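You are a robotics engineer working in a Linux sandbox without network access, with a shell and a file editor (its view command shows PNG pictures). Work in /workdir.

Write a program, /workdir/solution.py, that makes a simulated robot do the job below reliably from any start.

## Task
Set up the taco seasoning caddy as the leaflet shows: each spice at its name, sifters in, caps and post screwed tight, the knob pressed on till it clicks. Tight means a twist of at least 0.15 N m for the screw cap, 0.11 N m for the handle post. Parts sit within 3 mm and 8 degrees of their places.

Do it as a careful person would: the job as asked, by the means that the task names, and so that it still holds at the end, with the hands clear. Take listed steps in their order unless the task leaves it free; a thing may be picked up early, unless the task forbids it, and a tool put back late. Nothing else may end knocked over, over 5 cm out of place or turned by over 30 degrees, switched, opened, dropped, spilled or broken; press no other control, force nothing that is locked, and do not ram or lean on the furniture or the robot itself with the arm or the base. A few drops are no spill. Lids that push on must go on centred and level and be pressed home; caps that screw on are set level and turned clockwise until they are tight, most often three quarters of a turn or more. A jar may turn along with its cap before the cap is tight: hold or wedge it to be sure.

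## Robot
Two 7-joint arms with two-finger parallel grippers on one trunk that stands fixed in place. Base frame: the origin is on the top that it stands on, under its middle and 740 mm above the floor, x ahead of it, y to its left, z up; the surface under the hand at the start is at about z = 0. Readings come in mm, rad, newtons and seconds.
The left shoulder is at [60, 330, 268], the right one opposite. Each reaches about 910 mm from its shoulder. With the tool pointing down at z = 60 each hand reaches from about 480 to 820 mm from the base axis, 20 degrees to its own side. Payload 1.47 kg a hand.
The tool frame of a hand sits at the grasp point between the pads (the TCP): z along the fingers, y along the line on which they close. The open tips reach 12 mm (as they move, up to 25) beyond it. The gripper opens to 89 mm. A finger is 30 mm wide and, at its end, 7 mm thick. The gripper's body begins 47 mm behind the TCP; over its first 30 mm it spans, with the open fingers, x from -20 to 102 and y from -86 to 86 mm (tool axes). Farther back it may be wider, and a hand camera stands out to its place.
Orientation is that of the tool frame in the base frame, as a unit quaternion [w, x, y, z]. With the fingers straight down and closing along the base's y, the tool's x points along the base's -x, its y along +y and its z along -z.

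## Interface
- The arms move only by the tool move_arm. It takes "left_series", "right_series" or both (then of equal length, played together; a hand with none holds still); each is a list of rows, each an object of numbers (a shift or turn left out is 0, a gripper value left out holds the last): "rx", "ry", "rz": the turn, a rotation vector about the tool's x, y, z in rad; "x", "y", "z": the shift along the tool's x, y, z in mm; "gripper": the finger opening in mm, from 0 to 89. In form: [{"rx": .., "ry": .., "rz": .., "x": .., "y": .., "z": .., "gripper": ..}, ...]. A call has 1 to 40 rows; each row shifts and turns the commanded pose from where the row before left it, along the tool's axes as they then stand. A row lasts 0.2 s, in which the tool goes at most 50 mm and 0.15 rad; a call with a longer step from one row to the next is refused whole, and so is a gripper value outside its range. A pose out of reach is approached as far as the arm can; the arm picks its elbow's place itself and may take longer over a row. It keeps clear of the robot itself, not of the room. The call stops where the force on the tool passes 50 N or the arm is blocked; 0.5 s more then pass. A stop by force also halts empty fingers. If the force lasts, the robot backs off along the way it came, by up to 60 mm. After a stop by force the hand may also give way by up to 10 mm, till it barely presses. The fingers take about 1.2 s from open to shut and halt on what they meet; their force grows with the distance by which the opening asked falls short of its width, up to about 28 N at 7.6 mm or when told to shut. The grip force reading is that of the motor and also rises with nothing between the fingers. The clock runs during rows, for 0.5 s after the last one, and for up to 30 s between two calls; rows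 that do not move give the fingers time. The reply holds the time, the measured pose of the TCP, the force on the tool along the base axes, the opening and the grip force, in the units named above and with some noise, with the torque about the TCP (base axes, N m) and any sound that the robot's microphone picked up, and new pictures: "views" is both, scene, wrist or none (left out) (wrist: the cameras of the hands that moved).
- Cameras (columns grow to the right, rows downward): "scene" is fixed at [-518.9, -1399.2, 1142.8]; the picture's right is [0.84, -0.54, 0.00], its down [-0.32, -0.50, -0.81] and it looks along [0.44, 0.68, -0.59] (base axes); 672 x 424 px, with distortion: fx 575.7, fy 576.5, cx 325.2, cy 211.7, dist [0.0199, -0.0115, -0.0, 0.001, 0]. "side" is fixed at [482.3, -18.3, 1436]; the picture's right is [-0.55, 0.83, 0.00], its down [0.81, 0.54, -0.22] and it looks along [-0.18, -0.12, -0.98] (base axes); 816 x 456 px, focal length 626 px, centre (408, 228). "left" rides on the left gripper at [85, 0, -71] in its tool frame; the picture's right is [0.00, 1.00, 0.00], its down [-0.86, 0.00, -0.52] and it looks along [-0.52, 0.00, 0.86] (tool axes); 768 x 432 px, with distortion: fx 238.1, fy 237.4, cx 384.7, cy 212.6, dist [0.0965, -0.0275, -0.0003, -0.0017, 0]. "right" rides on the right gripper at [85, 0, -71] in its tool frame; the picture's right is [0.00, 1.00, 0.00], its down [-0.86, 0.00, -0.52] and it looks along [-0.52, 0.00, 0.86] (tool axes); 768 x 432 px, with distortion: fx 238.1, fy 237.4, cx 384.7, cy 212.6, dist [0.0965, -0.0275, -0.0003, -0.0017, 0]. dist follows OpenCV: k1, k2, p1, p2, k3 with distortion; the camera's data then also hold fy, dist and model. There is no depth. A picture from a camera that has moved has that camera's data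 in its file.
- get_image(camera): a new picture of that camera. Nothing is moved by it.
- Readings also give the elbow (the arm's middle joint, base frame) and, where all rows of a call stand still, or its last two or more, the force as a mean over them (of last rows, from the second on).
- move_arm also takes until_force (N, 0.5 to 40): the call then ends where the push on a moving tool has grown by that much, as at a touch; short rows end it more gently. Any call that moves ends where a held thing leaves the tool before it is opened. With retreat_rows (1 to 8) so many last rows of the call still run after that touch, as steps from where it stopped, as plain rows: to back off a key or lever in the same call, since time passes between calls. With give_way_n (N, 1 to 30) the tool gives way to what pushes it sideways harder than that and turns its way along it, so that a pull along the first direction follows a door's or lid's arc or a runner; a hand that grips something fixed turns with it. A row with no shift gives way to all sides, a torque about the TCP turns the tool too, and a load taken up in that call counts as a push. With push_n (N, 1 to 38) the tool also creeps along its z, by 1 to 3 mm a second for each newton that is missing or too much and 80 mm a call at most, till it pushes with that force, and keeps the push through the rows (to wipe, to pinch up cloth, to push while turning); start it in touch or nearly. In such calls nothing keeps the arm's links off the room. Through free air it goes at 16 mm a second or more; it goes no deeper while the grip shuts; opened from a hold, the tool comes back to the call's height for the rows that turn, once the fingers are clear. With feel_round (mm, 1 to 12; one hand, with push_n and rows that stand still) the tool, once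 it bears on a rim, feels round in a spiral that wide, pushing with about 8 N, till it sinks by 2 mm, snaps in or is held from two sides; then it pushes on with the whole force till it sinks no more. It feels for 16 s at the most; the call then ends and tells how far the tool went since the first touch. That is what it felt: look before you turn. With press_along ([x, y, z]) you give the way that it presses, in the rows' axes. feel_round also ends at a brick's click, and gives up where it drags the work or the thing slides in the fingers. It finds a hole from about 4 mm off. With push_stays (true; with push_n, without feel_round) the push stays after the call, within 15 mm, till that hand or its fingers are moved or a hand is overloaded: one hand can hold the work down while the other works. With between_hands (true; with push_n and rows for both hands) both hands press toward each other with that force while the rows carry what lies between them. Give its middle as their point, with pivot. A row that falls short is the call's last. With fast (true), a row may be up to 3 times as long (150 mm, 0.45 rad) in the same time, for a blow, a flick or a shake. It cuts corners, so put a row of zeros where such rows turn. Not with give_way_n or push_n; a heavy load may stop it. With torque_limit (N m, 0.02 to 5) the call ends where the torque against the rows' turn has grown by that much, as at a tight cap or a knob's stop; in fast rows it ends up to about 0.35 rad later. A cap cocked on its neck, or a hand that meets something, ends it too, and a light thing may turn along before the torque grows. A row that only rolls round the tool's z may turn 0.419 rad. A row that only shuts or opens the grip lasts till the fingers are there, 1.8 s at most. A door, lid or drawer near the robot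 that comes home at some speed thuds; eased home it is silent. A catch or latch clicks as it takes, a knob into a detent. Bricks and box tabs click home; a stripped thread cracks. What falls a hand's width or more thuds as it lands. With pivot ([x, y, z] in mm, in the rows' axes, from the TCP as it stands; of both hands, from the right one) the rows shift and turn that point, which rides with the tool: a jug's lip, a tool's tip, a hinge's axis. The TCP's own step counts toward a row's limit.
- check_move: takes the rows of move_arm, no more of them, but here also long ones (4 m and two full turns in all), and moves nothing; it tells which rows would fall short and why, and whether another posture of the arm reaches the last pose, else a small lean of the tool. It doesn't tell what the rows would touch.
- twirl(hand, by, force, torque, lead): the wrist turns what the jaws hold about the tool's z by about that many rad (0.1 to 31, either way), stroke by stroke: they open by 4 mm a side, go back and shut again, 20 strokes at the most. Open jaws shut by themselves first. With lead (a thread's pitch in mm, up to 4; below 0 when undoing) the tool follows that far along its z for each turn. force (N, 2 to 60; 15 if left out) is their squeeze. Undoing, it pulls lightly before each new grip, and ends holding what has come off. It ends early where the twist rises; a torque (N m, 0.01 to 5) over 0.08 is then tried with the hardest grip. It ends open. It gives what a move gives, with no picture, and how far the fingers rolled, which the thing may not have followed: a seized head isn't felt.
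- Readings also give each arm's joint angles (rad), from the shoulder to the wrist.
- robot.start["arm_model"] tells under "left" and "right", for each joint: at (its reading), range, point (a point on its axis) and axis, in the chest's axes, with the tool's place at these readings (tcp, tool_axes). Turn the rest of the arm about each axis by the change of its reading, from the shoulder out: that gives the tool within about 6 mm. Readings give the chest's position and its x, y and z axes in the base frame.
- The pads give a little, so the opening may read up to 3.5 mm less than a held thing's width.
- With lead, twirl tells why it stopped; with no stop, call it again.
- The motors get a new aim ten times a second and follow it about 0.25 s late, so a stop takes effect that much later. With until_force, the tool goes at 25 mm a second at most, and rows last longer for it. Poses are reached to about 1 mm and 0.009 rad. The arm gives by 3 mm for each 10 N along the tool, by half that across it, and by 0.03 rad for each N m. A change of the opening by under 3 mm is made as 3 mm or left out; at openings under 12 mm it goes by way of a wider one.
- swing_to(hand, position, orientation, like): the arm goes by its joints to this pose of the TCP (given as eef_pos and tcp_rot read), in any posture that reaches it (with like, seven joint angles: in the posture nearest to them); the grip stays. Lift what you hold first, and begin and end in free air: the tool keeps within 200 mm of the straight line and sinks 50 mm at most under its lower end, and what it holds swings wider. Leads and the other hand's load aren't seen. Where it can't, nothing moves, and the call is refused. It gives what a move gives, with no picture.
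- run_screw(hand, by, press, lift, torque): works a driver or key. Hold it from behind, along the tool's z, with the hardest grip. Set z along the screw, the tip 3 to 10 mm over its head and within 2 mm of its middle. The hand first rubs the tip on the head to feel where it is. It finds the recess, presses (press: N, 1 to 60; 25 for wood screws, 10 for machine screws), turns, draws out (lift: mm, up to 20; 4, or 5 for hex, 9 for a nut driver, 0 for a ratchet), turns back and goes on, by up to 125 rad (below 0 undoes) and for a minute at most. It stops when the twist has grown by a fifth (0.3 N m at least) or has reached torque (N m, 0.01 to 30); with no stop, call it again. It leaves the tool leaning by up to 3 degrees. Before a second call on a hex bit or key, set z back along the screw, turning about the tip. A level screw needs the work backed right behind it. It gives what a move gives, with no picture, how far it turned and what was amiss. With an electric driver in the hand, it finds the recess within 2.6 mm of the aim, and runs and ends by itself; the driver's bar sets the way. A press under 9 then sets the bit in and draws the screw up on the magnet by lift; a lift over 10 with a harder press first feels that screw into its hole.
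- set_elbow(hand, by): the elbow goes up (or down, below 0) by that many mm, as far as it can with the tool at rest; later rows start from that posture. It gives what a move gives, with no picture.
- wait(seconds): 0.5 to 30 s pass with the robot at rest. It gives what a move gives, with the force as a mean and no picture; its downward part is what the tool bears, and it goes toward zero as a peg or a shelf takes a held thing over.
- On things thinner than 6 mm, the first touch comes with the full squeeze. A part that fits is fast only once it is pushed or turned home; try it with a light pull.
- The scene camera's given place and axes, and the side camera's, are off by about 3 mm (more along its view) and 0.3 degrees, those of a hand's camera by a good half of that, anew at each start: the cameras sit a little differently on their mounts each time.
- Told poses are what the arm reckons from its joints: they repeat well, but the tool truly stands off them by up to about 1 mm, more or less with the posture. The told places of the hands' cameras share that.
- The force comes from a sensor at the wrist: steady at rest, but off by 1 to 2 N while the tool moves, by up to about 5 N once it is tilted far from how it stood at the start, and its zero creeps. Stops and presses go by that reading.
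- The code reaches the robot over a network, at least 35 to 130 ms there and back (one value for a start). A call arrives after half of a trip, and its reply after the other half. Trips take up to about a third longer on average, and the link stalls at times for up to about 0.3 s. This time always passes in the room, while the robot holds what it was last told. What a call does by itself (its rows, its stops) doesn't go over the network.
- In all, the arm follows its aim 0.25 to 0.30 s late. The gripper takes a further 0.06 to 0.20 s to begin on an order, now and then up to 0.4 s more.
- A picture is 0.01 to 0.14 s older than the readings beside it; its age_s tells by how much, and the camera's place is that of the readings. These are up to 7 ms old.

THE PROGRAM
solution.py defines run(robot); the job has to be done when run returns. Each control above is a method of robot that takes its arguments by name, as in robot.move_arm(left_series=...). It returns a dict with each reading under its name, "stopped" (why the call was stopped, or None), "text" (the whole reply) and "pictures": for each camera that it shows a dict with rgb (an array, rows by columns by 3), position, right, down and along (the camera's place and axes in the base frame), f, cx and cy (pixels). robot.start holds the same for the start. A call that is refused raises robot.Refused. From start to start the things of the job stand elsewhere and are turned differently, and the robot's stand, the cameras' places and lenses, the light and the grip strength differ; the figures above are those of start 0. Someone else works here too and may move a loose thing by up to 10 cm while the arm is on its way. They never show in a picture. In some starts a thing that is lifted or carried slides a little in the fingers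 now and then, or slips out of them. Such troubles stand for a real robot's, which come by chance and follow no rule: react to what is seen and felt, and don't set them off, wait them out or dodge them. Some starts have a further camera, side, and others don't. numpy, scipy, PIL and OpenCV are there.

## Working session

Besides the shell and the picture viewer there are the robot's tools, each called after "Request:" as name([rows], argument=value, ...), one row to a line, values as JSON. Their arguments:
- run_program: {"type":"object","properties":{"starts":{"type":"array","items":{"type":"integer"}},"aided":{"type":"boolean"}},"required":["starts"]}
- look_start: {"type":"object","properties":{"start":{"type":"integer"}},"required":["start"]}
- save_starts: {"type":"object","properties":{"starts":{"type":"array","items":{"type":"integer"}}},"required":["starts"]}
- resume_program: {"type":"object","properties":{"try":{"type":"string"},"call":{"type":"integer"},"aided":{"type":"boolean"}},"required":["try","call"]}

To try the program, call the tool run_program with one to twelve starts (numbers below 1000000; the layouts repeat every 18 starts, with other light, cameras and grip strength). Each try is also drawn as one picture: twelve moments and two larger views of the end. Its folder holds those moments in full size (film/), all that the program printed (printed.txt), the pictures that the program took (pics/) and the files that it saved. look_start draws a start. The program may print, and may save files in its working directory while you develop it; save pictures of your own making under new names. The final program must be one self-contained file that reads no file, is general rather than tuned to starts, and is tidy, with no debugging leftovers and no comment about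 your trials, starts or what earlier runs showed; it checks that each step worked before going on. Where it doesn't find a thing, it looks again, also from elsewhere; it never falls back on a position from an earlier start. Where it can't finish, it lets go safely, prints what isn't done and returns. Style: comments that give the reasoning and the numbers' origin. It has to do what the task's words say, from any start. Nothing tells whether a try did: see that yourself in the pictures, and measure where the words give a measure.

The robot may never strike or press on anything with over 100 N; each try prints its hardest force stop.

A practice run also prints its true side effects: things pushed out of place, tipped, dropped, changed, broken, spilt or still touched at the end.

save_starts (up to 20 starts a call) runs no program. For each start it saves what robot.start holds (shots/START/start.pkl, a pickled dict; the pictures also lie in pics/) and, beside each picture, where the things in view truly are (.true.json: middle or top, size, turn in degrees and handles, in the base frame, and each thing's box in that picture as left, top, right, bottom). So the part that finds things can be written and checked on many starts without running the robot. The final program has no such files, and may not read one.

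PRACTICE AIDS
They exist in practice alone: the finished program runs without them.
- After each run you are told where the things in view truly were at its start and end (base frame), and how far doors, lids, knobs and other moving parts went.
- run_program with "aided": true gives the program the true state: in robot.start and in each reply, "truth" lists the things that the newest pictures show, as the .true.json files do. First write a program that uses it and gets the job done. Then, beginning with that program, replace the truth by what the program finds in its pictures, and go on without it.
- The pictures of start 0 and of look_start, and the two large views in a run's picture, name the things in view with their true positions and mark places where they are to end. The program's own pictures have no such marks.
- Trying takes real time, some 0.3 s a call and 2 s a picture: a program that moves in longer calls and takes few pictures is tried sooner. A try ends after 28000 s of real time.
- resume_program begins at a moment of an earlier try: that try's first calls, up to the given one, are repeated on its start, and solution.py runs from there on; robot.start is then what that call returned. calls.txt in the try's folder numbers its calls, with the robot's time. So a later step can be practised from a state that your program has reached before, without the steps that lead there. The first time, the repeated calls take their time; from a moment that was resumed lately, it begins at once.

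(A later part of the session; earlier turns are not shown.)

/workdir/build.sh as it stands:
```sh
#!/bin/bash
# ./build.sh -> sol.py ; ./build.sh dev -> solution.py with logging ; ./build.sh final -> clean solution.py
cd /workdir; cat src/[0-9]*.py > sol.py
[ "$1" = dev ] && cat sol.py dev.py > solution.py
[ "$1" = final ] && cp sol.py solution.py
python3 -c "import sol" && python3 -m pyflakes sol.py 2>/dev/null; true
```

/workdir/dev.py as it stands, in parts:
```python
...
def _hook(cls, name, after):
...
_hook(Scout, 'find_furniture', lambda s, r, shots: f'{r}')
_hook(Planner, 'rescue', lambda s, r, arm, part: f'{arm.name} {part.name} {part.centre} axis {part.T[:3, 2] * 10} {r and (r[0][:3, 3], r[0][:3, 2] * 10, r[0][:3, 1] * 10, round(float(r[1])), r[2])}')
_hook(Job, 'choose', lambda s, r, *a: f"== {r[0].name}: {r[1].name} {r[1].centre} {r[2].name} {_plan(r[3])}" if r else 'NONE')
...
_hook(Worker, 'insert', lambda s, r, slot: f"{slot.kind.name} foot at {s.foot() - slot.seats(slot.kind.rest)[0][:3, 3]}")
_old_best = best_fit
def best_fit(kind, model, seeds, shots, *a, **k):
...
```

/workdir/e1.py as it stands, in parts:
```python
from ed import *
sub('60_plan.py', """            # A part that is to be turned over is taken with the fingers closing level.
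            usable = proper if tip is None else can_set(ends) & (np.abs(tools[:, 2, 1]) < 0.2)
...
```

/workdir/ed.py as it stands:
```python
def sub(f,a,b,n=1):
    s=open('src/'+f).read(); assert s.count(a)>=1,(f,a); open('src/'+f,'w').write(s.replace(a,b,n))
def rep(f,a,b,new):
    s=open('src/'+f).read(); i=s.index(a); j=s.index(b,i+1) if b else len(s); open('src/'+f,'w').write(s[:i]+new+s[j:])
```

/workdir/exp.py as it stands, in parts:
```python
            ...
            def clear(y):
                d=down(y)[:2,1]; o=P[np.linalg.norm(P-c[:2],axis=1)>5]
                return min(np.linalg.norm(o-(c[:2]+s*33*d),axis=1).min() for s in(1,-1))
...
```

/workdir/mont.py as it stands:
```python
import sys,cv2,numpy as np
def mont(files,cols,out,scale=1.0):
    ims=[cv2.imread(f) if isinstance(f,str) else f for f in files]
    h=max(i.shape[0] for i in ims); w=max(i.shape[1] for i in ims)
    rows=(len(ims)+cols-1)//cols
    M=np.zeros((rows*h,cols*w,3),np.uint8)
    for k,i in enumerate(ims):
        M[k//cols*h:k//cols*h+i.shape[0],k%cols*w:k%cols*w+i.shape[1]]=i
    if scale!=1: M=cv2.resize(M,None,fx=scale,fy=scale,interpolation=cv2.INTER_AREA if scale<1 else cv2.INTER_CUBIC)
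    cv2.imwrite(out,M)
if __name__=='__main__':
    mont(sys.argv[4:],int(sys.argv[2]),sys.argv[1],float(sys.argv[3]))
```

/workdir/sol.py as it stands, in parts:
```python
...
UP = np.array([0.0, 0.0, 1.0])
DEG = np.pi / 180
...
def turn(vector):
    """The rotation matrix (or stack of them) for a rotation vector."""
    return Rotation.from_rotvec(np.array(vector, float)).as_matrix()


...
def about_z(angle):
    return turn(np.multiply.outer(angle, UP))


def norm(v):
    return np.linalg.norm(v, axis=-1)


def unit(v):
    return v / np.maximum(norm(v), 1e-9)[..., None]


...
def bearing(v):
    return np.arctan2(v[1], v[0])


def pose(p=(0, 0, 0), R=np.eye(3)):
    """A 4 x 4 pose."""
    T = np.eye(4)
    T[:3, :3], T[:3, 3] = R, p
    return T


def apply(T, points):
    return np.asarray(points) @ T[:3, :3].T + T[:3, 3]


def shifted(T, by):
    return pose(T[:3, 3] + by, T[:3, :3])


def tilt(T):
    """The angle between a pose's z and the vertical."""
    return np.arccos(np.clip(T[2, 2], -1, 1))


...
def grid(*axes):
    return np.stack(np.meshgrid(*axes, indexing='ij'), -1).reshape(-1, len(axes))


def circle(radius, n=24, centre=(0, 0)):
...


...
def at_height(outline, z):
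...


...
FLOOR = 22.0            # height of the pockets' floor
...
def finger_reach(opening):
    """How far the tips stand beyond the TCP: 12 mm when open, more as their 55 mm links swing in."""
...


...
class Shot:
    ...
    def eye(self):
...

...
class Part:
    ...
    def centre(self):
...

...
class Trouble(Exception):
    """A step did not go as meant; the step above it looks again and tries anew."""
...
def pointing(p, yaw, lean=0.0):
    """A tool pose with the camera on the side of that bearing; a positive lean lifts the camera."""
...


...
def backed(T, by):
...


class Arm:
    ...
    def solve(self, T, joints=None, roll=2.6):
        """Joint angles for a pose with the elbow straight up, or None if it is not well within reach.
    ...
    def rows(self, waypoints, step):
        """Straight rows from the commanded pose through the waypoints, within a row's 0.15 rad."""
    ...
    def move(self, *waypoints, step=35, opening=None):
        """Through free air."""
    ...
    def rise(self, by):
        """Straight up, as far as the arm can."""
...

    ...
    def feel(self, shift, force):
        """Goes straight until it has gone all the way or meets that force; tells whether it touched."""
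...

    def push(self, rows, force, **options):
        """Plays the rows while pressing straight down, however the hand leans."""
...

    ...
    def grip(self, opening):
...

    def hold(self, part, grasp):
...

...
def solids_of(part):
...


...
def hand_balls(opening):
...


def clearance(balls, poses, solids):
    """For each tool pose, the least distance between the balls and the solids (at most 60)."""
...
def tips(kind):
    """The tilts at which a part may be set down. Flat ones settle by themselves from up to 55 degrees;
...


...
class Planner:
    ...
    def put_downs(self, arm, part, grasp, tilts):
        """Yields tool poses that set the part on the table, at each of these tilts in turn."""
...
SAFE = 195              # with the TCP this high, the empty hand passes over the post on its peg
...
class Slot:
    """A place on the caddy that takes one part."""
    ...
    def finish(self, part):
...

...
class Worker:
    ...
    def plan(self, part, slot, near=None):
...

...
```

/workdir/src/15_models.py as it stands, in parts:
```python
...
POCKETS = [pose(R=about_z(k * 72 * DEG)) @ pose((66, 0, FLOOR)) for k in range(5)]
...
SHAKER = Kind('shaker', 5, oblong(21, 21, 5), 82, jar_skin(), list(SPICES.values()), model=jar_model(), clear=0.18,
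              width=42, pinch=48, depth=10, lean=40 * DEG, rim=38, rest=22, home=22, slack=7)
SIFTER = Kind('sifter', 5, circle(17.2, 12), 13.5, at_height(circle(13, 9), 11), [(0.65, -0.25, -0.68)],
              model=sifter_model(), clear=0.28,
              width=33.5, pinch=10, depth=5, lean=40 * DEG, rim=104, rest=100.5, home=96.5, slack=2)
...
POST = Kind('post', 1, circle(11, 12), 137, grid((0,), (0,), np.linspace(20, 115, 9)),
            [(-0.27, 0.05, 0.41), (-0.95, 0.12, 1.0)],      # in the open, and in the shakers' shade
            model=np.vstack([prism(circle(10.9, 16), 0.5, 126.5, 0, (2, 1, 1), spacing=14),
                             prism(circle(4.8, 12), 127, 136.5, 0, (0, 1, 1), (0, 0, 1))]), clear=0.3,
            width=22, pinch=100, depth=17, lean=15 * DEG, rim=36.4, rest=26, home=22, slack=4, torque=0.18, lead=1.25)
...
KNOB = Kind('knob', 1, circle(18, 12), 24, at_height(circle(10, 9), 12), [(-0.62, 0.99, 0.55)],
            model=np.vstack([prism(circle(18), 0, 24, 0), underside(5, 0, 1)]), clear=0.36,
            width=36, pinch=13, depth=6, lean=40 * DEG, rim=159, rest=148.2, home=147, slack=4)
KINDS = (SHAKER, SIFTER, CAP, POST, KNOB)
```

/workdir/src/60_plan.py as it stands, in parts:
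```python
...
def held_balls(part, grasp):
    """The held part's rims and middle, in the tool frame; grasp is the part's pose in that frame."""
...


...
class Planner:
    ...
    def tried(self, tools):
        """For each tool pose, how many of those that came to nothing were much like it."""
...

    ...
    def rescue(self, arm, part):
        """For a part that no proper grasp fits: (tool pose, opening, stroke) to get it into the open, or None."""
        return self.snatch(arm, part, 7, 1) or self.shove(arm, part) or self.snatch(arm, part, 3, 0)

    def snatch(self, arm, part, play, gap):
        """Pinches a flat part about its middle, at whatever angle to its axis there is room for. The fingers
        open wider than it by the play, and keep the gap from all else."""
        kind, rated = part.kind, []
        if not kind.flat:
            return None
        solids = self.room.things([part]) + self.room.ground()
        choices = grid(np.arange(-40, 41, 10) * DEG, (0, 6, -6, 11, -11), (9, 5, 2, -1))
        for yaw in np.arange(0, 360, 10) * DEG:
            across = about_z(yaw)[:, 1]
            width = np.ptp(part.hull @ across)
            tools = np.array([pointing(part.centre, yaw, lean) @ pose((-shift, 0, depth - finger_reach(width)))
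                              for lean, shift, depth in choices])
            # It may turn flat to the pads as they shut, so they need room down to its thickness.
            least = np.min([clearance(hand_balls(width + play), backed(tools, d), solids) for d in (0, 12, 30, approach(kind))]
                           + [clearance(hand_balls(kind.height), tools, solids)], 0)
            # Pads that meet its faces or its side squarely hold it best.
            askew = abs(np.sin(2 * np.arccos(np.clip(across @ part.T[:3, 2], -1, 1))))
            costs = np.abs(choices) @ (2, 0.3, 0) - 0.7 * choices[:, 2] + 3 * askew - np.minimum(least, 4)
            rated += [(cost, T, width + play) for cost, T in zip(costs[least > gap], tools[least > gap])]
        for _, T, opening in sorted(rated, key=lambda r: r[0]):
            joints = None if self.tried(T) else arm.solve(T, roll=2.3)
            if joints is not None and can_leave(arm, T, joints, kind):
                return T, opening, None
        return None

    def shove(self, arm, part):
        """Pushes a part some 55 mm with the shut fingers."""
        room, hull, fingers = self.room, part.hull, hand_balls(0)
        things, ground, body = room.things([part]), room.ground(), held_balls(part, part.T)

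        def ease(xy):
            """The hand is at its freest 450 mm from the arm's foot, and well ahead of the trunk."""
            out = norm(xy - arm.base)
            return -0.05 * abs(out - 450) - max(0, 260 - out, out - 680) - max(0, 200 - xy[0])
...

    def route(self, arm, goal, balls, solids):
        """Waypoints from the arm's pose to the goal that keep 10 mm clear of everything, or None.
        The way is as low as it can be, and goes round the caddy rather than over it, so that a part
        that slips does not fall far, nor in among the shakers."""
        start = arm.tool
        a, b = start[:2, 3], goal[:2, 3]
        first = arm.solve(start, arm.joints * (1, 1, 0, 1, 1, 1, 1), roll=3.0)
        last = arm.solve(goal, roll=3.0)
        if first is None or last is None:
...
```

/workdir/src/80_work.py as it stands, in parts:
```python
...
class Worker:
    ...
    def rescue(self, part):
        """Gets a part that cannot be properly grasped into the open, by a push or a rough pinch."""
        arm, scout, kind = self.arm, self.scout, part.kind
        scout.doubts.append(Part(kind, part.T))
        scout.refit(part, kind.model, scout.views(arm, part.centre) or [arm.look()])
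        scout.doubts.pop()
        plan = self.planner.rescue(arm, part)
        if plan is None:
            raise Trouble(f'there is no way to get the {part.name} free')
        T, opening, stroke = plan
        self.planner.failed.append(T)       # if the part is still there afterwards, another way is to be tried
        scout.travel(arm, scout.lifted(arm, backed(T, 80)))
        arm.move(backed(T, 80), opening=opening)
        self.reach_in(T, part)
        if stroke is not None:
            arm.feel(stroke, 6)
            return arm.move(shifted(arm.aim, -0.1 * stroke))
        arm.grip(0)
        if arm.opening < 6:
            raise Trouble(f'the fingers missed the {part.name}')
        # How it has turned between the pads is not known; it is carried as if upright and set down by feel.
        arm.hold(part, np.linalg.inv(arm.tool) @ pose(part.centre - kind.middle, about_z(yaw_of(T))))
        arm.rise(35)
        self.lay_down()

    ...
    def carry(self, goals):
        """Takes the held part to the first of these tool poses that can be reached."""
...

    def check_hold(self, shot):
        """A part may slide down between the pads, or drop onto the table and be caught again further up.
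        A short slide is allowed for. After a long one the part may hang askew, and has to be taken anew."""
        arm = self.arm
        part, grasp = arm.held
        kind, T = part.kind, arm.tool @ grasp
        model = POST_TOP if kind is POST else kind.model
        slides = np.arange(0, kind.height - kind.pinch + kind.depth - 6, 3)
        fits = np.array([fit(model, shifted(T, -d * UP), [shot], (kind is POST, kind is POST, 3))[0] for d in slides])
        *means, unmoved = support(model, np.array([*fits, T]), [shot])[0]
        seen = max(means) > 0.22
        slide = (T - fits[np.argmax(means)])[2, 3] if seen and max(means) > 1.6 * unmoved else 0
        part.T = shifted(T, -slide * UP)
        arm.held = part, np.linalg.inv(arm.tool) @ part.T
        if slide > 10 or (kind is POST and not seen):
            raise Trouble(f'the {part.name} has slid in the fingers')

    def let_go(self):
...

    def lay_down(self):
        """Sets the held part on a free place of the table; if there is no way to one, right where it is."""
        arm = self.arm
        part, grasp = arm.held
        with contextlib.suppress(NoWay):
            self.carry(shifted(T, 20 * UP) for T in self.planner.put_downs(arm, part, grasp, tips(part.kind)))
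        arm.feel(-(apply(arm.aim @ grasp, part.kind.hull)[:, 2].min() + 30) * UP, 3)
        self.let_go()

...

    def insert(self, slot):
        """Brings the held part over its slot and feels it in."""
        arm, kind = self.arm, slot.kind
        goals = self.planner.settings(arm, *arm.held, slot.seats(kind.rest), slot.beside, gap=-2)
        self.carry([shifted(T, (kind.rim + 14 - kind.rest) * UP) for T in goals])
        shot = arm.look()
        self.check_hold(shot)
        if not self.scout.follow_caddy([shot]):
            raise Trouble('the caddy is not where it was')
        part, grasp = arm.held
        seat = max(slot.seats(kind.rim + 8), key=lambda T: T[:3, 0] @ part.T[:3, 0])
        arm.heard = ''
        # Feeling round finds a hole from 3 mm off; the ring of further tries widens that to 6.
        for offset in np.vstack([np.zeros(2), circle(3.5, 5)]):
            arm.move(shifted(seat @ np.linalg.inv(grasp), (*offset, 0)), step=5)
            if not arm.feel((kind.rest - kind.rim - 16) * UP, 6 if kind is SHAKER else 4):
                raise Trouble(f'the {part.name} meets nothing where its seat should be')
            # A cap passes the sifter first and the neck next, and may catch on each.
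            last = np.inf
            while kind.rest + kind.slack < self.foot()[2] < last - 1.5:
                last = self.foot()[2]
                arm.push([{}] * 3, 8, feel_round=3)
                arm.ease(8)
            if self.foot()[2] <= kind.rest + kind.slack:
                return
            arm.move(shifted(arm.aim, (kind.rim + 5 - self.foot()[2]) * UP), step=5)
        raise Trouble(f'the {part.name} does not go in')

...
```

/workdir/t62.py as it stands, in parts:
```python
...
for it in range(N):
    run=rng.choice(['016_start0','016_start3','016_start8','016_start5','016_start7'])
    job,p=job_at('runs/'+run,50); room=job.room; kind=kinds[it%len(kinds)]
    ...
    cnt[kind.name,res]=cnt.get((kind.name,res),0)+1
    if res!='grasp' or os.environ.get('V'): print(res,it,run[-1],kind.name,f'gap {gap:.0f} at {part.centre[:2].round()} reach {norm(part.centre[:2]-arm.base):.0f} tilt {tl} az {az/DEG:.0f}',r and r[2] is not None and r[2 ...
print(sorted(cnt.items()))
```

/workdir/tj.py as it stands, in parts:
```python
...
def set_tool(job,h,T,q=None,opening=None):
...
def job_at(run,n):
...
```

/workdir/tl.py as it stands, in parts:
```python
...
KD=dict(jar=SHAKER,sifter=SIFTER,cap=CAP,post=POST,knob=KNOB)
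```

View /workdir/tmp/v.png

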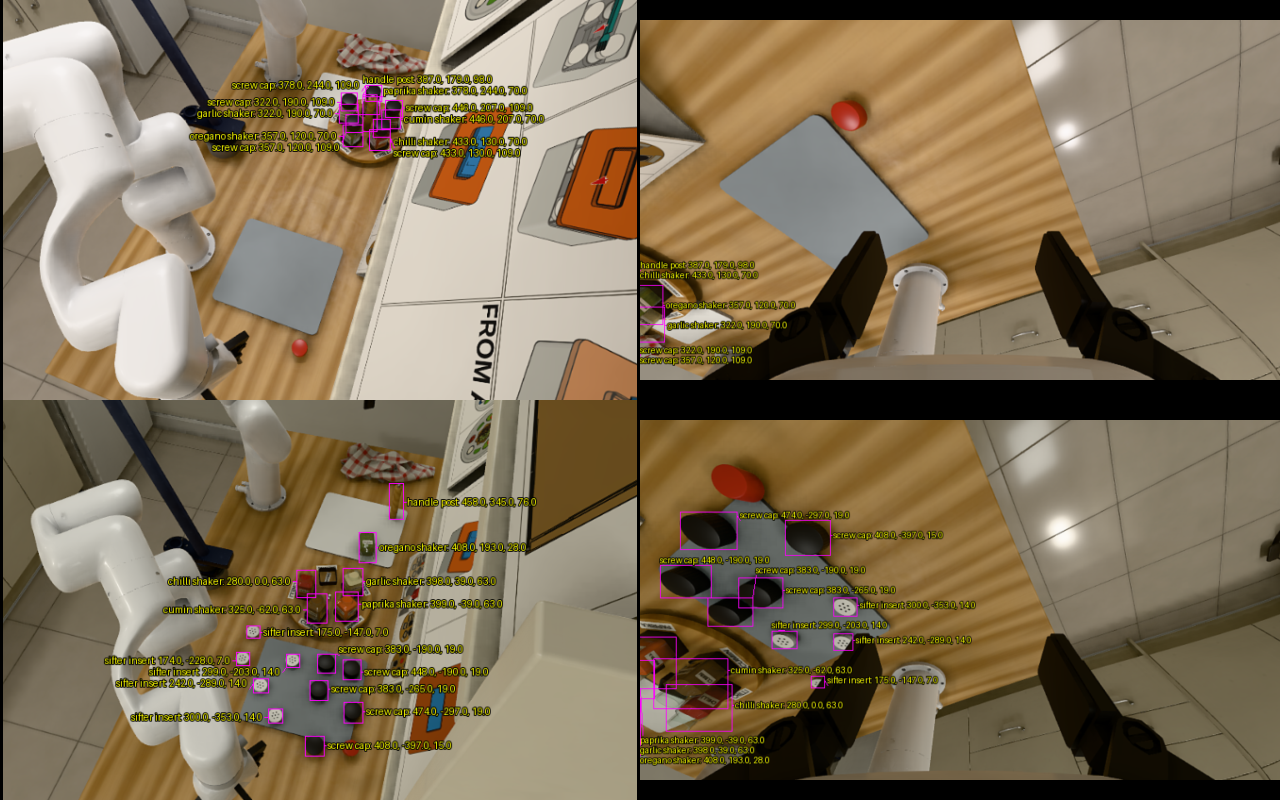

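```bash
cd /workdir && rm -rf tmp/src_ctx12 && cp -r src tmp/src_ctx12 && cat ed.py && python3 - <<'E'
from ed import *
s=open('src/60_plan.py').read()
a=s.index("    def shove(self, arm, part):"); b=s.index("    def route(self")
new='''    def ways_out(self, arm, part):
        """The level directions in which a part could slide 60 mm to a better place, the best first."""
        things, ground, body = self.room.things([part]), self.room.ground(), held_balls(part, part.T)

        def ease(xy):
            """The hand is at its freest 450 mm from the arm's foot, and well ahead of the trunk."""
            out = norm(xy - arm.base)
            return -0.05 * abs(out - 450) - max(0, 260 - out, out - 680) - max(0, 200 - xy[0])

        rated = []
        for way in at_height(circle(1, 24), 0):
            slides = [pose(way * d + 3 * UP) for d in (0, 15, 30, 45, 60)]
            space = np.minimum(clearance(body, slides, things + ground[-1:]), 45)
            gain = space[-1] - space[0] + ease((part.centre + 60 * way)[:2]) - ease(part.centre[:2])
            if gain > 0 and space.min() > min(space[0], 2) - 2 and clearance(body, slides, ground).min() > -1:
                rated.append((gain, way))
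        return [way for _, way in sorted(rated, key=lambda r: -r[0])]

    def can_sweep(self, arm, part, T, stroke):
        """Whether the shut hand can come in to T past the part, and go on by the stroke."""
        fingers, solids = hand_balls(0), self.room.things([part]) + self.room.ground()
        coming = [backed(T, d) for d in (0, 15, 40, 80)]
        going = [shifted(T, stroke * t) for t in np.linspace(0, 1, 4)]
        return clearance(fingers, coming, solids_of(part)).min() > 1 and not self.tried(T) \\
            and clearance(fingers, coming + going, solids).min() > 1.5 \\
            and all(arm.solve(P) is not None for P in (T, coming[-1], going[-1]))

    def shove(self, arm, part):
        """Pushes a part some 55 mm with the shut fingers."""
        hull = part.hull
        # Low down, so as not to topple it; best with the fingers' edges first, which stand square.
        choices = grid(hull[:, 2].min() + np.array([4, 10, 18]), (0, 25, -25, 45, -45), (0, 180, 90, 270), (21, 36, 51))
        for way in self.ways_out(arm, part):
            for height, lean, yaw, gap in choices[choices[:, 0] < hull[:, 2].max() - 3]:
                behind = part.centre + way * (((hull - part.centre) @ way).min() - gap)
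                T = backed(pointing((*behind[:2], height), bearing(way) + yaw * DEG, lean * DEG), finger_reach(0))
                if self.can_sweep(arm, part, T, (gap + 45) * way):
                    return 'shove', T, 0, (gap + 45) * way
        return None

    def drag(self, arm, part):
        """Where the fingers cannot get behind a part, by the wall or the arm's foot, their tips draw it
        out by its top. That must be level, and no higher than the part is wide, or it would topple."""
        kind, top = part.kind, part.hull[:, 2].max()
        if np.ptp(part.hull[:, 2]) > kind.width + 3:
            return None
        spot = apply(part.T, min(kind.height / 2, 30) * UP)
        for way in self.ways_out(arm, part):
            for lean, yaw in grid((0, 10, -10, 20, -20, 35, -35, 50, -50), np.arange(0, 360, 20)) * DEG:
                # A leaning finger touches with a corner, 15 mm from its middle. It stops 4 mm short at first.
                T = pointing((*spot[:2], top + 4), yaw, lean) @ pose((15 * np.sign(lean), 0, -finger_reach(0)))
                if self.can_sweep(arm, part, T, 60 * way):
                    return 'drag', T, 0, 60 * way
        return None

'''
open('src/60_plan.py','w').write(s[:a]+new+s[b:])
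sub('60_plan.py','''(tool pose, opening, stroke) to get it into the open, or None."""
        return self.snatch(arm, part, 7, 1) or self.shove(arm, part) or self.snatch(arm, part, 3, 0)''','''(means, tool pose, opening, stroke) to get it into the open, or None."""
        return self.snatch(arm, part, 7, 1) or self.shove(arm, part) or self.snatch(arm, part, 3, 0) or self.drag(arm, part)''')
sub('60_plan.py',"return T, opening, None","return 'snatch', T, opening, None")
E
./build.sh; grep -n "^MAT\b\|^MAT =\|^FLOOR\|MAT, \|FLOOR =" src/15_models.py | head; cat > t70.py <<'E'
# Monte Carlo: a part near the arm's foot, the trunk or the wall; can it be got out in a few rescues?
from fake import *
rng=np.random.default_rng(int(sys.argv[1])); N=int(sys.argv[2]); kinds=[KD[k] for k in sys.argv[3].split(',')]; where=sys.argv[4]
cnt={}
for it in range(N):
    run=rng.choice(['016_start0','016_start3','016_start8','016_start5','016_start7'])
    job,p=job_at('runs/'+run,50); room=job.room; kind=kinds[it%len(kinds)]
    room.parts=[q for q in room.parts if q.kind is POST and kind is SHAKER or KINDS.index(q.kind)>KINDS.index(kind)]; room.mounted={}
    a=Slot(room,POST,'p',np.eye(4)); slot=Slot(room,kind,'k',np.eye(4) if kind in (POST,KNOB) else POCKETS[0],a if kind is KNOB else None)
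    if kind is KNOB: a.finish(Part(POST,np.eye(4)))
    part=Part(kind,np.eye(4)); room.parts.append(part); arm=job.left if kind in (SHAKER,POST) else job.right
    while True:
        tl=rng.choice({SHAKER:[90],POST:[90],SIFTER:[0,180,67]}.get(kind,[0,180,90])); az=rng.uniform(0,6.3); R=about_z(az)@turn((0,tl*DEG,0))
        if where=='wall':
            gap=rng.uniform(0,60); y=arm.side*rng.uniform(260,480)
            part.T=room.leaflet@pose((195-gap-(kind.hull@R[0]).max(),y,-(kind.hull@R[2]).min()),R)
        else:
            xy=np.array([rng.uniform(90,200),arm.side*rng.uniform(60,480)])
            part.T=pose((*xy,0)-R@kind.middle*(1,1,0)-UP*(kind.hull@R[2]).min(),R)
        if clearance(held_balls(part,shifted(part.T,2*UP)),np.eye(4),room.things([part])+room.ground())[0]>0: break
    if os.environ.get('I') and str(it) not in os.environ['I'].split(','): continue
    for a_ in job.arms: set_tool(job,a_.name,pointing((300,a_.side*580,240),a_.side*30*DEG),opening=60)
    t=time.time(); seq=[]; c0=part.centre[:2].round()
    for n in range(5):
        if job.workers[arm].plan(part,slot): seq.append('grasp'); break
        r=job.planner.rescue(arm,part)
        if not r: seq.append('BAD' if job.planner.ways_out(arm,part) else 'NOWAY'); break
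        seq.append(r[0])
        if r[0]=='snatch': break
        part.T=shifted(part.T,55*unit(r[3]))
    key=kind.name,'ok' if seq[-1] in('grasp','snatch') and 'drag' not in seq else 'drag' if seq[-1] in('grasp','snatch') else 'BAD'
    cnt[key]=cnt.get(key,0)+1
    if key[1]=='BAD' or os.environ.get('V'): print(seq,it,run[-1],kind.name,f'at {c0} -> {part.centre[:2].round()} tilt {tl} az {az/DEG:.0f}',f'{time.time()-t:.1f}s',flush=True)
print(where,sorted(cnt.items()))
E
nproc; export OMP_NUM_THREADS=1 OPENBLAS_NUM_THREADS=1; (timeout 550 python3 t70.py 1 50 shaker foot > tmp/a1.txt 2>&1 & timeout 550 python3 t70.py 2 40 shaker wall > tmp/a2.txt 2>&1 & wait); cat tmp/a1.txt tmp/a2.txt
```

```text
def sub(f,a,b,n=1):
    s=open('src/'+f).read(); assert s.count(a)>=1,(f,a); open('src/'+f,'w').write(s.replace(a,b,n))
def rep(f,a,b,new):
    s=open('src/'+f).read(); i=s.index(a); j=s.index(b,i+1) if b else len(s); open('src/'+f,'w').write(s[:i]+new+s[j:])
6:FLOOR = 22.0            # height of the pockets' floor
7:MAT = 7.0               # thickness of the two mats
2
Traceback (most recent call last):
  File "/workdir/t70.py", line 3, in <module>
    rng=np.random.default_rng(int(sys.argv[1])); N=int(sys.argv[2]); kinds=[KD[k] for k in sys.argv[3].split(',')]; where=sys.argv[4]
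                                                                            ~~^^^
KeyError: 'shaker'
Traceback (most recent call last):
  File "/workdir/t70.py", line 3, in <module>
    rng=np.random.default_rng(int(sys.argv[1])); N=int(sys.argv[2]); kinds=[KD[k] for k in sys.argv[3].split(',')]; where=sys.argv[4]
                                                                            ~~^^^
KeyError: 'shaker'
```

```bash
cd /workdir && grep -n "KD" tl.py; export OMP_NUM_THREADS=1 OPENBLAS_NUM_THREADS=1; K=$(python3 -c "from tl import *; print([k for k,v in KD.items() if v is SHAKER][0])"); echo $K; (timeout 550 python3 t70.py 1 50 $K foot > tmp/a1.txt 2>&1 & timeout 550 python3 t70.py 2 40 $K wall > tmp/a2.txt 2>&1 & wait); cat tmp/a1.txt tmp/a2.txt
```

```text
34:KD=dict(jar=SHAKER,sifter=SIFTER,cap=CAP,post=POST,knob=KNOB)
jar
foot [(('shaker', 'drag'), 9), (('shaker', 'ok'), 41)]
wall [(('shaker', 'drag'), 9), (('shaker', 'ok'), 31)]
```

```bash
cd /workdir && python3 - <<'E'
from ed import *
sub('80_work.py','''"""Gets a part that cannot be properly grasped into the open, by a push or a rough pinch."""''','''"""Gets a part that cannot be properly grasped into the open, by a shove, a drag or a rough pinch."""''')
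sub('80_work.py',"        T, opening, stroke = plan\n","        means, T, opening, stroke = plan\n")
sub('80_work.py','''        if stroke is not None:
            arm.feel(stroke, 6)
            return arm.move(shifted(arm.aim, -0.1 * stroke))
''','''        if means == 'shove':
            arm.feel(stroke, 6)
            return arm.move(shifted(arm.aim, -0.1 * stroke))
        if means == 'drag':
            if not arm.feel(-14 * UP, 3):
                raise Trouble(f'the {part.name} is not to be felt')
            arm.push([{}] * 3 + arm.rows([shifted(arm.aim, stroke)], 4), 8)
            return arm.ease(8)
''')
sub('80_work.py','''        if slide > 10 or (kind is POST and not seen):
            raise''','''        if slide > 10 or (kind is POST and not seen):
            self.set_back()
            raise''')
rep('80_work.py','    def lay_down(self):','    def insert(self','''    def set_down(self):
        arm = self.arm
        part, grasp = arm.held
        arm.feel(-(apply(arm.aim @ grasp, part.kind.hull)[:, 2].min() + 30) * UP, 3)
        self.let_go()

    def set_back(self):
        """A part that has slid may fall at any moment, so it goes straight down if it hangs upright over
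        free, level table. Only once from any one pose: after that, another place is the better hope."""
        arm, room = self.arm, self.room
        part, grasp = arm.held
        T = arm.aim @ grasp
        ground = room.height(apply(T, part.kind.hull)[:, :2])
        way = [shifted(arm.aim, share * (ground[0] - T[2, 3]) * UP) for share in (0, 0.5, 1)]
        balls = np.vstack([hand_balls(part.kind.width + 9), held_balls(part, grasp)])
        if tilt(T) < 0.1 and np.ptp(ground) == 0 and ground[0] < FLOOR and not self.planner.tried(arm.aim) \\
                and clearance(balls, way, room.things([part])).min() > 1:
            self.planner.failed.append(arm.aim)
            self.set_down()

    def lay_down(self):
        """Sets the held part on a free place of the table; if there is no way to one, right where it is."""
        arm = self.arm
        part, grasp = arm.held
        with contextlib.suppress(NoWay):
            self.carry(shifted(T, 20 * UP) for T in self.planner.put_downs(arm, part, grasp, tips(part.kind)))
        self.set_down()

    def free_hand(self):
        """Puts down what the hand holds, if anything, and lifts it clear."""
        arm = self.arm
        if arm.slipped:
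            (part, grasp), arm.slipped = arm.slipped, None
            arm.grip(0)
            # It may still hang in the fingers, askew or by its neck, and up to 25 mm lower than before.
            if arm.opening > 6:
                arm.hold(part, shifted(grasp, 25 * UP))
                self.set_back()
        if arm.held:
            arm.rise(20)
            return self.lay_down()
        arm.grip(min(89, arm.opening + 12))
        if arm.aim[2, 3] < SAFE - 5:
            arm.rise(60)

''')
s=open('dev.py').read()
s=s.replace("{r and (r[0][:3, 3], r[0][:3, 2] * 10, r[0][:3, 1] * 10, round(float(r[1])), r[2])}","{r and (r[0], r[1][:3, 3], r[1][:3, 2] * 10, r[1][:3, 1] * 10, round(float(r[2])), r[3])}")
s=s.replace("_old_best = best_fit","_hook(Worker, 'set_back', lambda s, r: f'still held: {bool(s.arm.held)}')\n_old_best = best_fit")
open('dev.py','w').write(s)
E
./build.sh dev; tail -3 runs/032_start816882/calls.txt; awk '$2>330 && $2<480' runs/032_start816882/calls.txt | tr '\n' ';' | cut -c1-2500; tail -3 runs/030_start455622/calls.txt
```

```text
477 856.7 s move_arm
478 858.5 s move_arm
479 861.1 s swing_to
217 331.6 s swing_to;218 331.7 s get_image;219 333.9 s swing_to;220 334.0 s get_image;221 335.6 s swing_to;222 335.6 s get_image;223 338.4 s swing_to;224 338.5 s get_image;225 339.8 s swing_to;226 339.9 s get_image;227 341.9 s swing_to;228 341.9 s get_image;229 343.2 s swing_to;230 343.2 s get_image;231 345.2 s swing_to;232 345.3 s get_image;233 349.7 s swing_to;234 349.8 s get_image;235 352.5 s swing_to;236 352.5 s get_image;237 355.3 s swing_to;238 355.3 s get_image;239 388.1 s swing_to;240 390.1 s swing_to;241 390.1 s get_image;242 392.1 s move_arm;243 392.2 s get_image;244 393.2 s move_arm;245 394.6 s move_arm;246 394.7 s get_image;247 396.3 s move_arm;248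 398.0 s move_arm;249 399.6 s move_arm;250 399.6 s get_image;251 399.7 s check_move;252 400.9 s move_arm;253 402.3 s swing_to;254 403.1 s move_arm;255 403.2 s get_image;256 406.0 s swing_to;257 406.0 s get_image;258 410.8 s swing_to;259 410.8 s get_image;260 412.9 s swing_to;261 413.0 s get_image;262 414.2 s swing_to;263 414.3 s get_image;264 415.7 s swing_to;265 415.8 s get_image;266 417.1 s swing_to;267 417.2 s get_image;268 418.8 s swing_to;269 418.9 s get_image;270 422.6 s swing_to;271 422.6 s get_image;272 444.2 s swing_to;273 444.3 s get_image;274 446.3 s move_arm;275 446.3 s get_image;276 447.6 s move_arm;277 449.2 s move_arm;278 449.3 s get_image;279 449.4 s check_move;280 450.4 s move_arm;281 451.9 s swing_to;282 452.6 s move_arm;283 452.7 s get_image;284 455.5 s swing_to;285 455.5 s get_image;286 460.3 s swing_to;287 460.3 s get_image;288 462.4 s swing_to;289 462.5 s get_image;290 463.7 s swing_to;291 463.8 s get_image;292 465.2 s swing_to;293 465.3 s get_image;294 466.7 s swing_to;295 466.7 s get_image;296 468.3 s swing_to;297 468.4 s get_image;298 471.3 s swing_to;299 471.3 s get_image;
522 987.9 s move_arm
523 989.7 s move_arm
524 992.9 s swing_to
```

Request:
resume_program(try="032_start816882", call=479, aided=true)

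```text
start 816882: the program ran to its end; ended at 2980 s after 1056 calls; force stops 0; side effects: none; picture: runs/033_start816882/film.png
truly, at the start (base frame, mm): chilli shaker middle [364.0, 345.0, 48.0], turned -85.0 degrees; cumin shaker middle [178.0, 339.0, 41.0], turned -46.0 degrees; paprika shaker middle [282.0, 235.0, 48.0], turned 19.0 degrees; garlic shaker middle [166.0, 219.0, 41.0], turned 124.0 degrees; oregano shaker middle [450.0, 272.0, 48.0], turned 87.0 degrees; sifter insert middle [299.0, -203.0, 14.0], turned 50.0 degrees; sifter insert middle [175.0, -147.0, 7.0], turned 120.0 degrees; sifter insert middle [242.0, -289.0, 14.0], turned -4.0 degrees; sifter insert middle [300.0, -353.0, 14.0], turned 89.0 degrees; sifter insert middle [174.0, -228.0, 7.0], turned -26.0 degrees; screw cap middle [383.0, -190.0, 19.0], turned -90.0 degrees; screw cap middle [383.0, -265.0, 19.0], turned -90.0 degrees; screw cap middle [408.0, -397.0, 15.0], turned 24.0 degrees; screw cap middle [448.0, -190.0, 19.0], turned -90.0 degrees; screw cap middle [474.0, -297.0, 19.0], turned -44.0 degrees; handle post middle [458.0, 345.0, 76.0], turned -93.0 degrees
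truly, at the end (base frame, mm): chilli shaker middle [279.0, 0.0, 63.0], turned 180.0 degrees; cumin shaker middle [151.0, 374.0, 21.0], turned -161.0 degrees; paprika shaker middle [398.0, -38.0, 63.0], turned -36.0 degrees; garlic shaker middle [399.0, 38.0, 63.0], turned 126.0 degrees; oregano shaker middle [325.0, 63.0, 63.0], turned 108.0 degrees; sifter insert middle [299.0, -203.0, 14.0], turned 50.0 degrees; sifter insert middle [175.0, -147.0, 7.0], turned 120.0 degrees; sifter insert middle [242.0, -289.0, 14.0], turned -4.0 degrees; sifter insert middle [300.0, -353.0, 14.0], turned 89.0 degrees; sifter insert middle [174.0, -228.0, 7.0], turned -26.0 degrees; screw cap middle [383.0, -190.0, 19.0], turned -90.0 degrees; screw cap middle [383.0, -265.0, 19.0], turned -90.0 degrees; screw cap middle [408.0, -397.0, 15.0], turned 24.0 degrees; screw cap middle [448.0, -190.0, 19.0], turned -90.0 degrees; screw cap middle [474.0, -297.0, 19.0], turned -44.0 degrees; handle post middle [458.0, 345.0, 76.0], turned -93.0 degrees
Not done: sifter of CHILLI, cap of CHILLI, sifter of PAPRIKA, cap of PAPRIKA, CUMIN, sifte | [1056 2980s] END cpu 1079 real 2902 pics 490 MB 335 |  troubles 15
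```

```bash
cd /workdir; grep -v "follow_caddy\|seat look\|looking again" runs/033_start816882/log.txt | grep -v "   \. " | cut -c1-190 | head -60; echo; grep -n "push_n" -B4 -A3 runs/033_start816882/log.txt | cut -c1-260 | head -30
```

```text
[23 887s] find_furniture True (2.5s)
[31 903s] calibrate right [345.16, -0.38] 35.85 q 0.39 [0.3 0.7 1. ] 
[40 918s] calibrate left [345.77, 0.26] 35.99 q 0.38 [ 0.1 -2.3 -0.1] 
[40 918s] read_pockets True 0.71
[40 918s] take_stock CUMI[146,382,21]/88/r10 PAPR[397,-37,64]/2/r10 GARL[400,40,62]/3/r10 OREG[327,64,64]/2/r8 CHIL[279,1,64]/2/r8 post[458,346,75]/0/r12. (9.8s)
[40 918s] take_stock sift[299,-202,13]/3/r14 sift[300,-353,14]/1/r13 sift[242,-289,13]/1/r12 sift[175,-147,7]/1/r9 sift[173,-227,6]/1/r9 cap[448,-190,18]/0/r14 cap[383,-190,18]/1/r13 cap[383
[40 918s] choose NONE 
[85 1001s] take_stock CUMI[146,383,21]/89/r14. (50.8s)
[85 1001s] choose NONE 
[85 1001s] rescue left CUMIN [146.4 382.9  21.2] axis [-6.7  7.4  0.2] ('drag', array([155.4, 374.7,  76. ]), array([-5.7,  0. , -8.2]), array([  0., -10.,   0.]), 0, array([52., 30.,  0.]))
[90 1039s] refit CUMIN [150.2 384.   21. ] tilt 90.0 q 0.49 last 0.33 err [4.2 3.  0. ] cumin tilt 90 tints [0. 0. 0. 0. 0.] 
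[90 1039s] rescue left CUMIN [150.2 384.   21. ] axis [-6.8  7.4  0. ] ('drag', array([159.2, 375.9,  74.5]), array([-5.7,  0. , -8.2]), array([  0., -10.,   0.]), 0, array([52., 30.,  0.]))
[96 1057s] TROUBLE in advance the CUMIN was moved into the open
[120 1082s] take_stock CUMI[148,380,21]/88/r13 post[458,346,75]/0/r18. (21.7s)
[120 1082s] choose NONE 
[165 1160s] take_stock CUMI[149,380,22]/88/r14. (42.9s)
[165 1160s] choose NONE 
[165 1160s] rescue left CUMIN [149.  380.3  21.9] axis [-6.3  7.7  0.4] None (2.4s)
[165 1160s] TROUBLE in advance no shaker is to be found or grasped
[186 1214s] take_stock CUMI[149,380,22]/88/r14 sift[299,-203,14]/1/r18 sift[299,-353,14]/2/r16 sift[242,-289,14]/1/r15 sift[175,-147,7]/1/r14 sift[174,-227,7]/0/r12 cap[448,-190,19]/1/r20 ca
[186 1214s] choose NONE 
[231 1299s] take_stock CUMI[149,380,21]/89/r14. (42.9s)
[231 1299s] choose NONE 
[231 1299s] rescue left CUMIN [148.9 380.1  21.3] axis [-6.4  7.7  0.2] ('drag', array([157.1, 372.6,  75.9]), array([-4.4, -3.7, -8.2]), array([ 6.4, -7.7,  0. ]), 0, array([52., 30.,  0.])
[235 1336s] refit CUMIN [148.  380.3  20.7] tilt 87.2 q 0.47 last 0.47 err [-1.   1.3 -0.3] cumin tilt 90 tints [ 2.  5. 43. 13.  7.] 
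[235 1336s] rescue left CUMIN [148.  380.3  20.7] axis [-6.2  7.8  0.5] None (2.6s)
[235 1336s] TROUBLE in rescue there is no way to get the CUMIN free
[256 1362s] take_stock CUMI[148,380,20]/88/r13 post[459,346,75]/0/r20. (20.6s)
[256 1362s] choose NONE 
[301 1440s] take_stock CUMI[149,380,21]/89/r14. (49.2s)
[301 1440s] choose NONE 
[301 1440s] rescue left CUMIN [149.  380.2  21.5] axis [-6.3  7.7  0.2] ('drag', array([157.2, 372.7,  76.3]), array([-4.4, -3.7, -8.2]), array([ 6.4, -7.7,  0. ]), 0, array([52., 30.,  0.])
[306 1477s] refit CUMIN [147.9 379.9  20.2] tilt 87.2 q 0.49 last 0.48 err [-1.1  0.9 -0.8] cumin tilt 90 tints [ 2.  6. 50. 13.  7.] 
[306 1477s] rescue left CUMIN [147.9 379.9  20.2] axis [-6.2  7.8  0.5] None (2.8s)
[306 1477s] TROUBLE in rescue there is no way to get the CUMIN free
[327 1505s] take_stock CUMI[148,380,21]/88/r13 post[458,346,75]/0/r19. (21.6s)
[327 1505s] choose NONE 
[372 1584s] take_stock CUMI[148,380,21]/90/r14. (41.3s)
[372 1584s] choose NONE 
[372 1584s] rescue left CUMIN [148.5 379.6  20.9] axis [-6.5  7.6  0.1] ('drag', array([156.9, 372.3,  74.7]), array([-4.4, -3.7, -8.2]), array([ 6.4, -7.7,  0. ]), 0, array([52., 30.,  0.])
[377 1621s] refit CUMIN [147.8 379.8  20.8] tilt 87.0 q 0.48 last 0.47 err [-1.2  0.8 -0.2] cumin tilt 90 tints [ 2.  6. 50. 13.  7.] 
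[377 1621s] rescue left CUMIN [147.8 379.8  20.8] axis [-6.1  7.9  0.5] None (2.1s)
[377 1621s] TROUBLE in rescue there is no way to get the CUMIN free
[398 1648s] take_stock CUMI[149,380,21]/88/r13 post[458,346,75]/0/r19. (16.3s)
[398 1648s] choose NONE 
[443 1720s] take_stock CUMI[149,379,21]/89/r14. (38.3s)
[443 1720s] choose NONE 
[443 1720s] rescue left CUMIN [148.6 379.4  21. ] axis [-6.5  7.6  0.1] ('drag', array([157. , 372.1,  75.1]), array([-4.4, -3.7, -8.2]), array([ 6.4, -7.7,  0. ]), 0, array([52., 30.,  0.])
[448 1757s] refit CUMIN [148.4 379.7  20.3] tilt 87.6 q 0.49 last 0.51 err [-0.6  0.7 -0.7] cumin tilt 90 tints [ 2.  6. 46. 15.  7.] 
[448 1757s] rescue left CUMIN [148.4 379.7  20.3] axis [-6.3  7.8  0.4] None (2.4s)
[448 1757s] TROUBLE in rescue there is no way to get the CUMIN free
[469 1784s] take_stock CUMI[148,380,21]/88/r13 post[458,346,75]/0/r18. (20.7s)
[469 1784s] choose NONE 
[514 1862s] take_stock CUMI[149,380,21]/90/r14. (46.7s)
[514 1862s] choose NONE 
[514 1862s] rescue left CUMIN [148.9 379.7  21. ] axis [-6.5  7.6  0.1] ('drag', array([157.2, 372.3,  75.2]), array([-4.4, -3.7, -8.2]), array([ 6.4, -7.7,  0. ]), 0, array([52., 30.,  0.])
[519 1900s] refit CUMIN [151.2 381.1  21. ] tilt 90.0 q 0.55 last 0.44 err [2.2 2.1 0. ] cumin tilt 90 tints [ 2.  5. 75.  5. 10.] 
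[519 1900s] rescue left CUMIN [151.2 381.1  21. ] axis [-6.5  7.6  0. ] ('drag', array([159.6, 373.7,  74.5]), array([-4.4, -3.7, -8.2]), array([ 6.4, -7.7,  0. ]), 0, array([52., 30.,  0.])
[525 1918s] TROUBLE in advance the CUMIN was moved into the open
[549 1943s] take_stock CUMI[153,375,21]/90/r13 post[458,346,75]/0/r18. (21.0s)

61-[91 1044s]    . l swing   [204.8, 375.6, 195.0] F [0.1, -0.3, 0.3] w 70.0 j3,7 [-0.005, -0.133] 
62-[92 1046s]    . l move_ 2  [205.6, 375.8, 139.6] F [0.2, -0.4, 0.3] w 0.0 j3,7 [-0.01, -0.112] 
63-[93 1050s]    . l move_ 17 {'until_force': 5} [159.5, 375.6, 74.8] F [0.2, -0.2, 0.4] w 0.0 j3,7 [-0.031, -0.106] 
64-[94 1051s]    . l move_ 3 {'until_force': 3} [159.4, 375.8, 70.5] F [0.4, 0.2, 1.2] w 0.0 j3,7 [-0.031, -0.105] stopped in row 3 (left hand): TOUCH
65:[95 1055s]    . l move_ 19 {'push_n': 8, 'press_along': [0.573576436351046, -0.0, 0.8191520442889919]} [212.5, 406.1, 49.4] F [0.2, -0.1, 0.5] w 0.0 j3,7 [-0.066, -0.127] 
66:[96 1057s]    . l move_ 5 {'push_n': 2, 'press_along': [0.573576436351046, -0.0, 0.8191520442889919], 'give_way_n': 1} [212.6, 406.1, 47.2] F [0.1, -0.1, 0.3] w 0.0 j3,7 [-0.066, -0.127] 
67-[96 1057s] TROUBLE in advance the CUMIN was moved into the open
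68-the CUMIN was moved into the open; looking again
69-[97 1058s]    . l move_ 1  [212.5, 406.0, 47.1] F [0.2, -0.5, 0.5] w 12.0 j3,7 [-0.066, -0.127] 
--
357-[520 1905s]    . l swing   [194.3, 403.6, 194.6] F [1.0, 0.9, 1.7] w 60.0 j3,7 [-0.017, 0.096] 
358-[521 1906s]    . l move_ 2  [194.7, 403.3, 140.0] F [0.7, 0.9, 1.9] w 0.0 j3,7 [-0.021, 0.086] 
359-[522 1910s]    . l move_ 17 {'until_force': 5} [160.0, 374.5, 76.1] F [0.6, 1.0, 1.6] w 0.0 j3,7 [-0.014, 0.084] 
360-[523 1912s]    . l move_ 3 {'until_force': 3} [159.9, 375.0, 70.6] F [0.4, 0.8, 2.9] w 0.0 j3,7 [-0.017, 0.08] stopped in row 3 (left hand): TOUCH
361:[524 1916s]    . l move_ 19 {'push_n': 8, 'press_along': [0.573576436351046, -0.0, 0.8191520442889919]} [212.5, 403.9, 61.0] F [0.5, 1.2, 1.9] w 0.0 j3,7 [-0.016, 0.08] 
362:[525 1918s]    . l move_ 5 {'push_n': 2, 'press_along': [0.573576436351046, -0.0, 0.8191520442889919], 'give_way_n': 1} [212.3, 403.8, 61.0] F [0.5, 1.0, 2.1] w 0.0 j3,7 [-0.016, 0.08] 
363-[525 1918s] TROUBLE in advance the CUMIN was moved into the open
364-the CUMIN was moved into the open; looking again
365-[526 1919s]    . l move_ 1  [212.3, 403.8, 61.0] F [0.7, 1.1, 2.0] w 12.0 j3,7 [-0.016, 0.08] 
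--
654-[951 2779s]    . l swing   [227.6, 393.0, 194.5] F [0.6, 0.6, 1.8] w 60.0 j3,7 [0.01, -0.009] 
655-[952 2780s]    . l move_ 3  [228.0, 393.2, 123.8] F [0.7, 0.5, 1.8] w 0.0 j3,7 [0.007, -0.005] 
656-[953 2784s]    . l move_ 16 {'until_force': 5} [170.1, 372.6, 73.2] F [1.0, 0.2, 2.0] w 0.0 j3,7 [0.003, -0.007] 
657-[954 2785s]    . l move_ 3 {'until_force': 3} [170.7, 372.9, 69.0] F [0.5, 0.0, 3.3] w 0.0 j3,7 [0.002, -0.005] stopped in row 3 (left hand): TOUCH
658:[955 2789s]    . l move_ 19 {'push_n': 8, 'press_along': [0.7660444431189779, -0.0, 0.6427876096865391]} [212.2, 415.3, 61.0] F [0.5, 0.3, 1.9] w 0.0 j3,7 [-0.037, -0.044] 
659:[956 2791s]    . l move_ 5 {'push_n': 2, 'press_along': [0.7660444431189779, -0.0, 0.6427876096865391], 'give_way_n': 1} [212.3, 415.1, 61.0] F [0.5, 0.3, 1.8] w 0.0 j3,7 [-0.037, -0.044] 
660-[956 2791s] TROUBLE in advance the CUMIN was moved into the open
661-the CUMIN was moved into the open; looking again
662-[957 2792s]    . l move_ 1  [212.3, 415.1, 61.0] F [0.4, 0.2, 1.9] w 12.0 j3,7 [-0.037, -0.044] 
```

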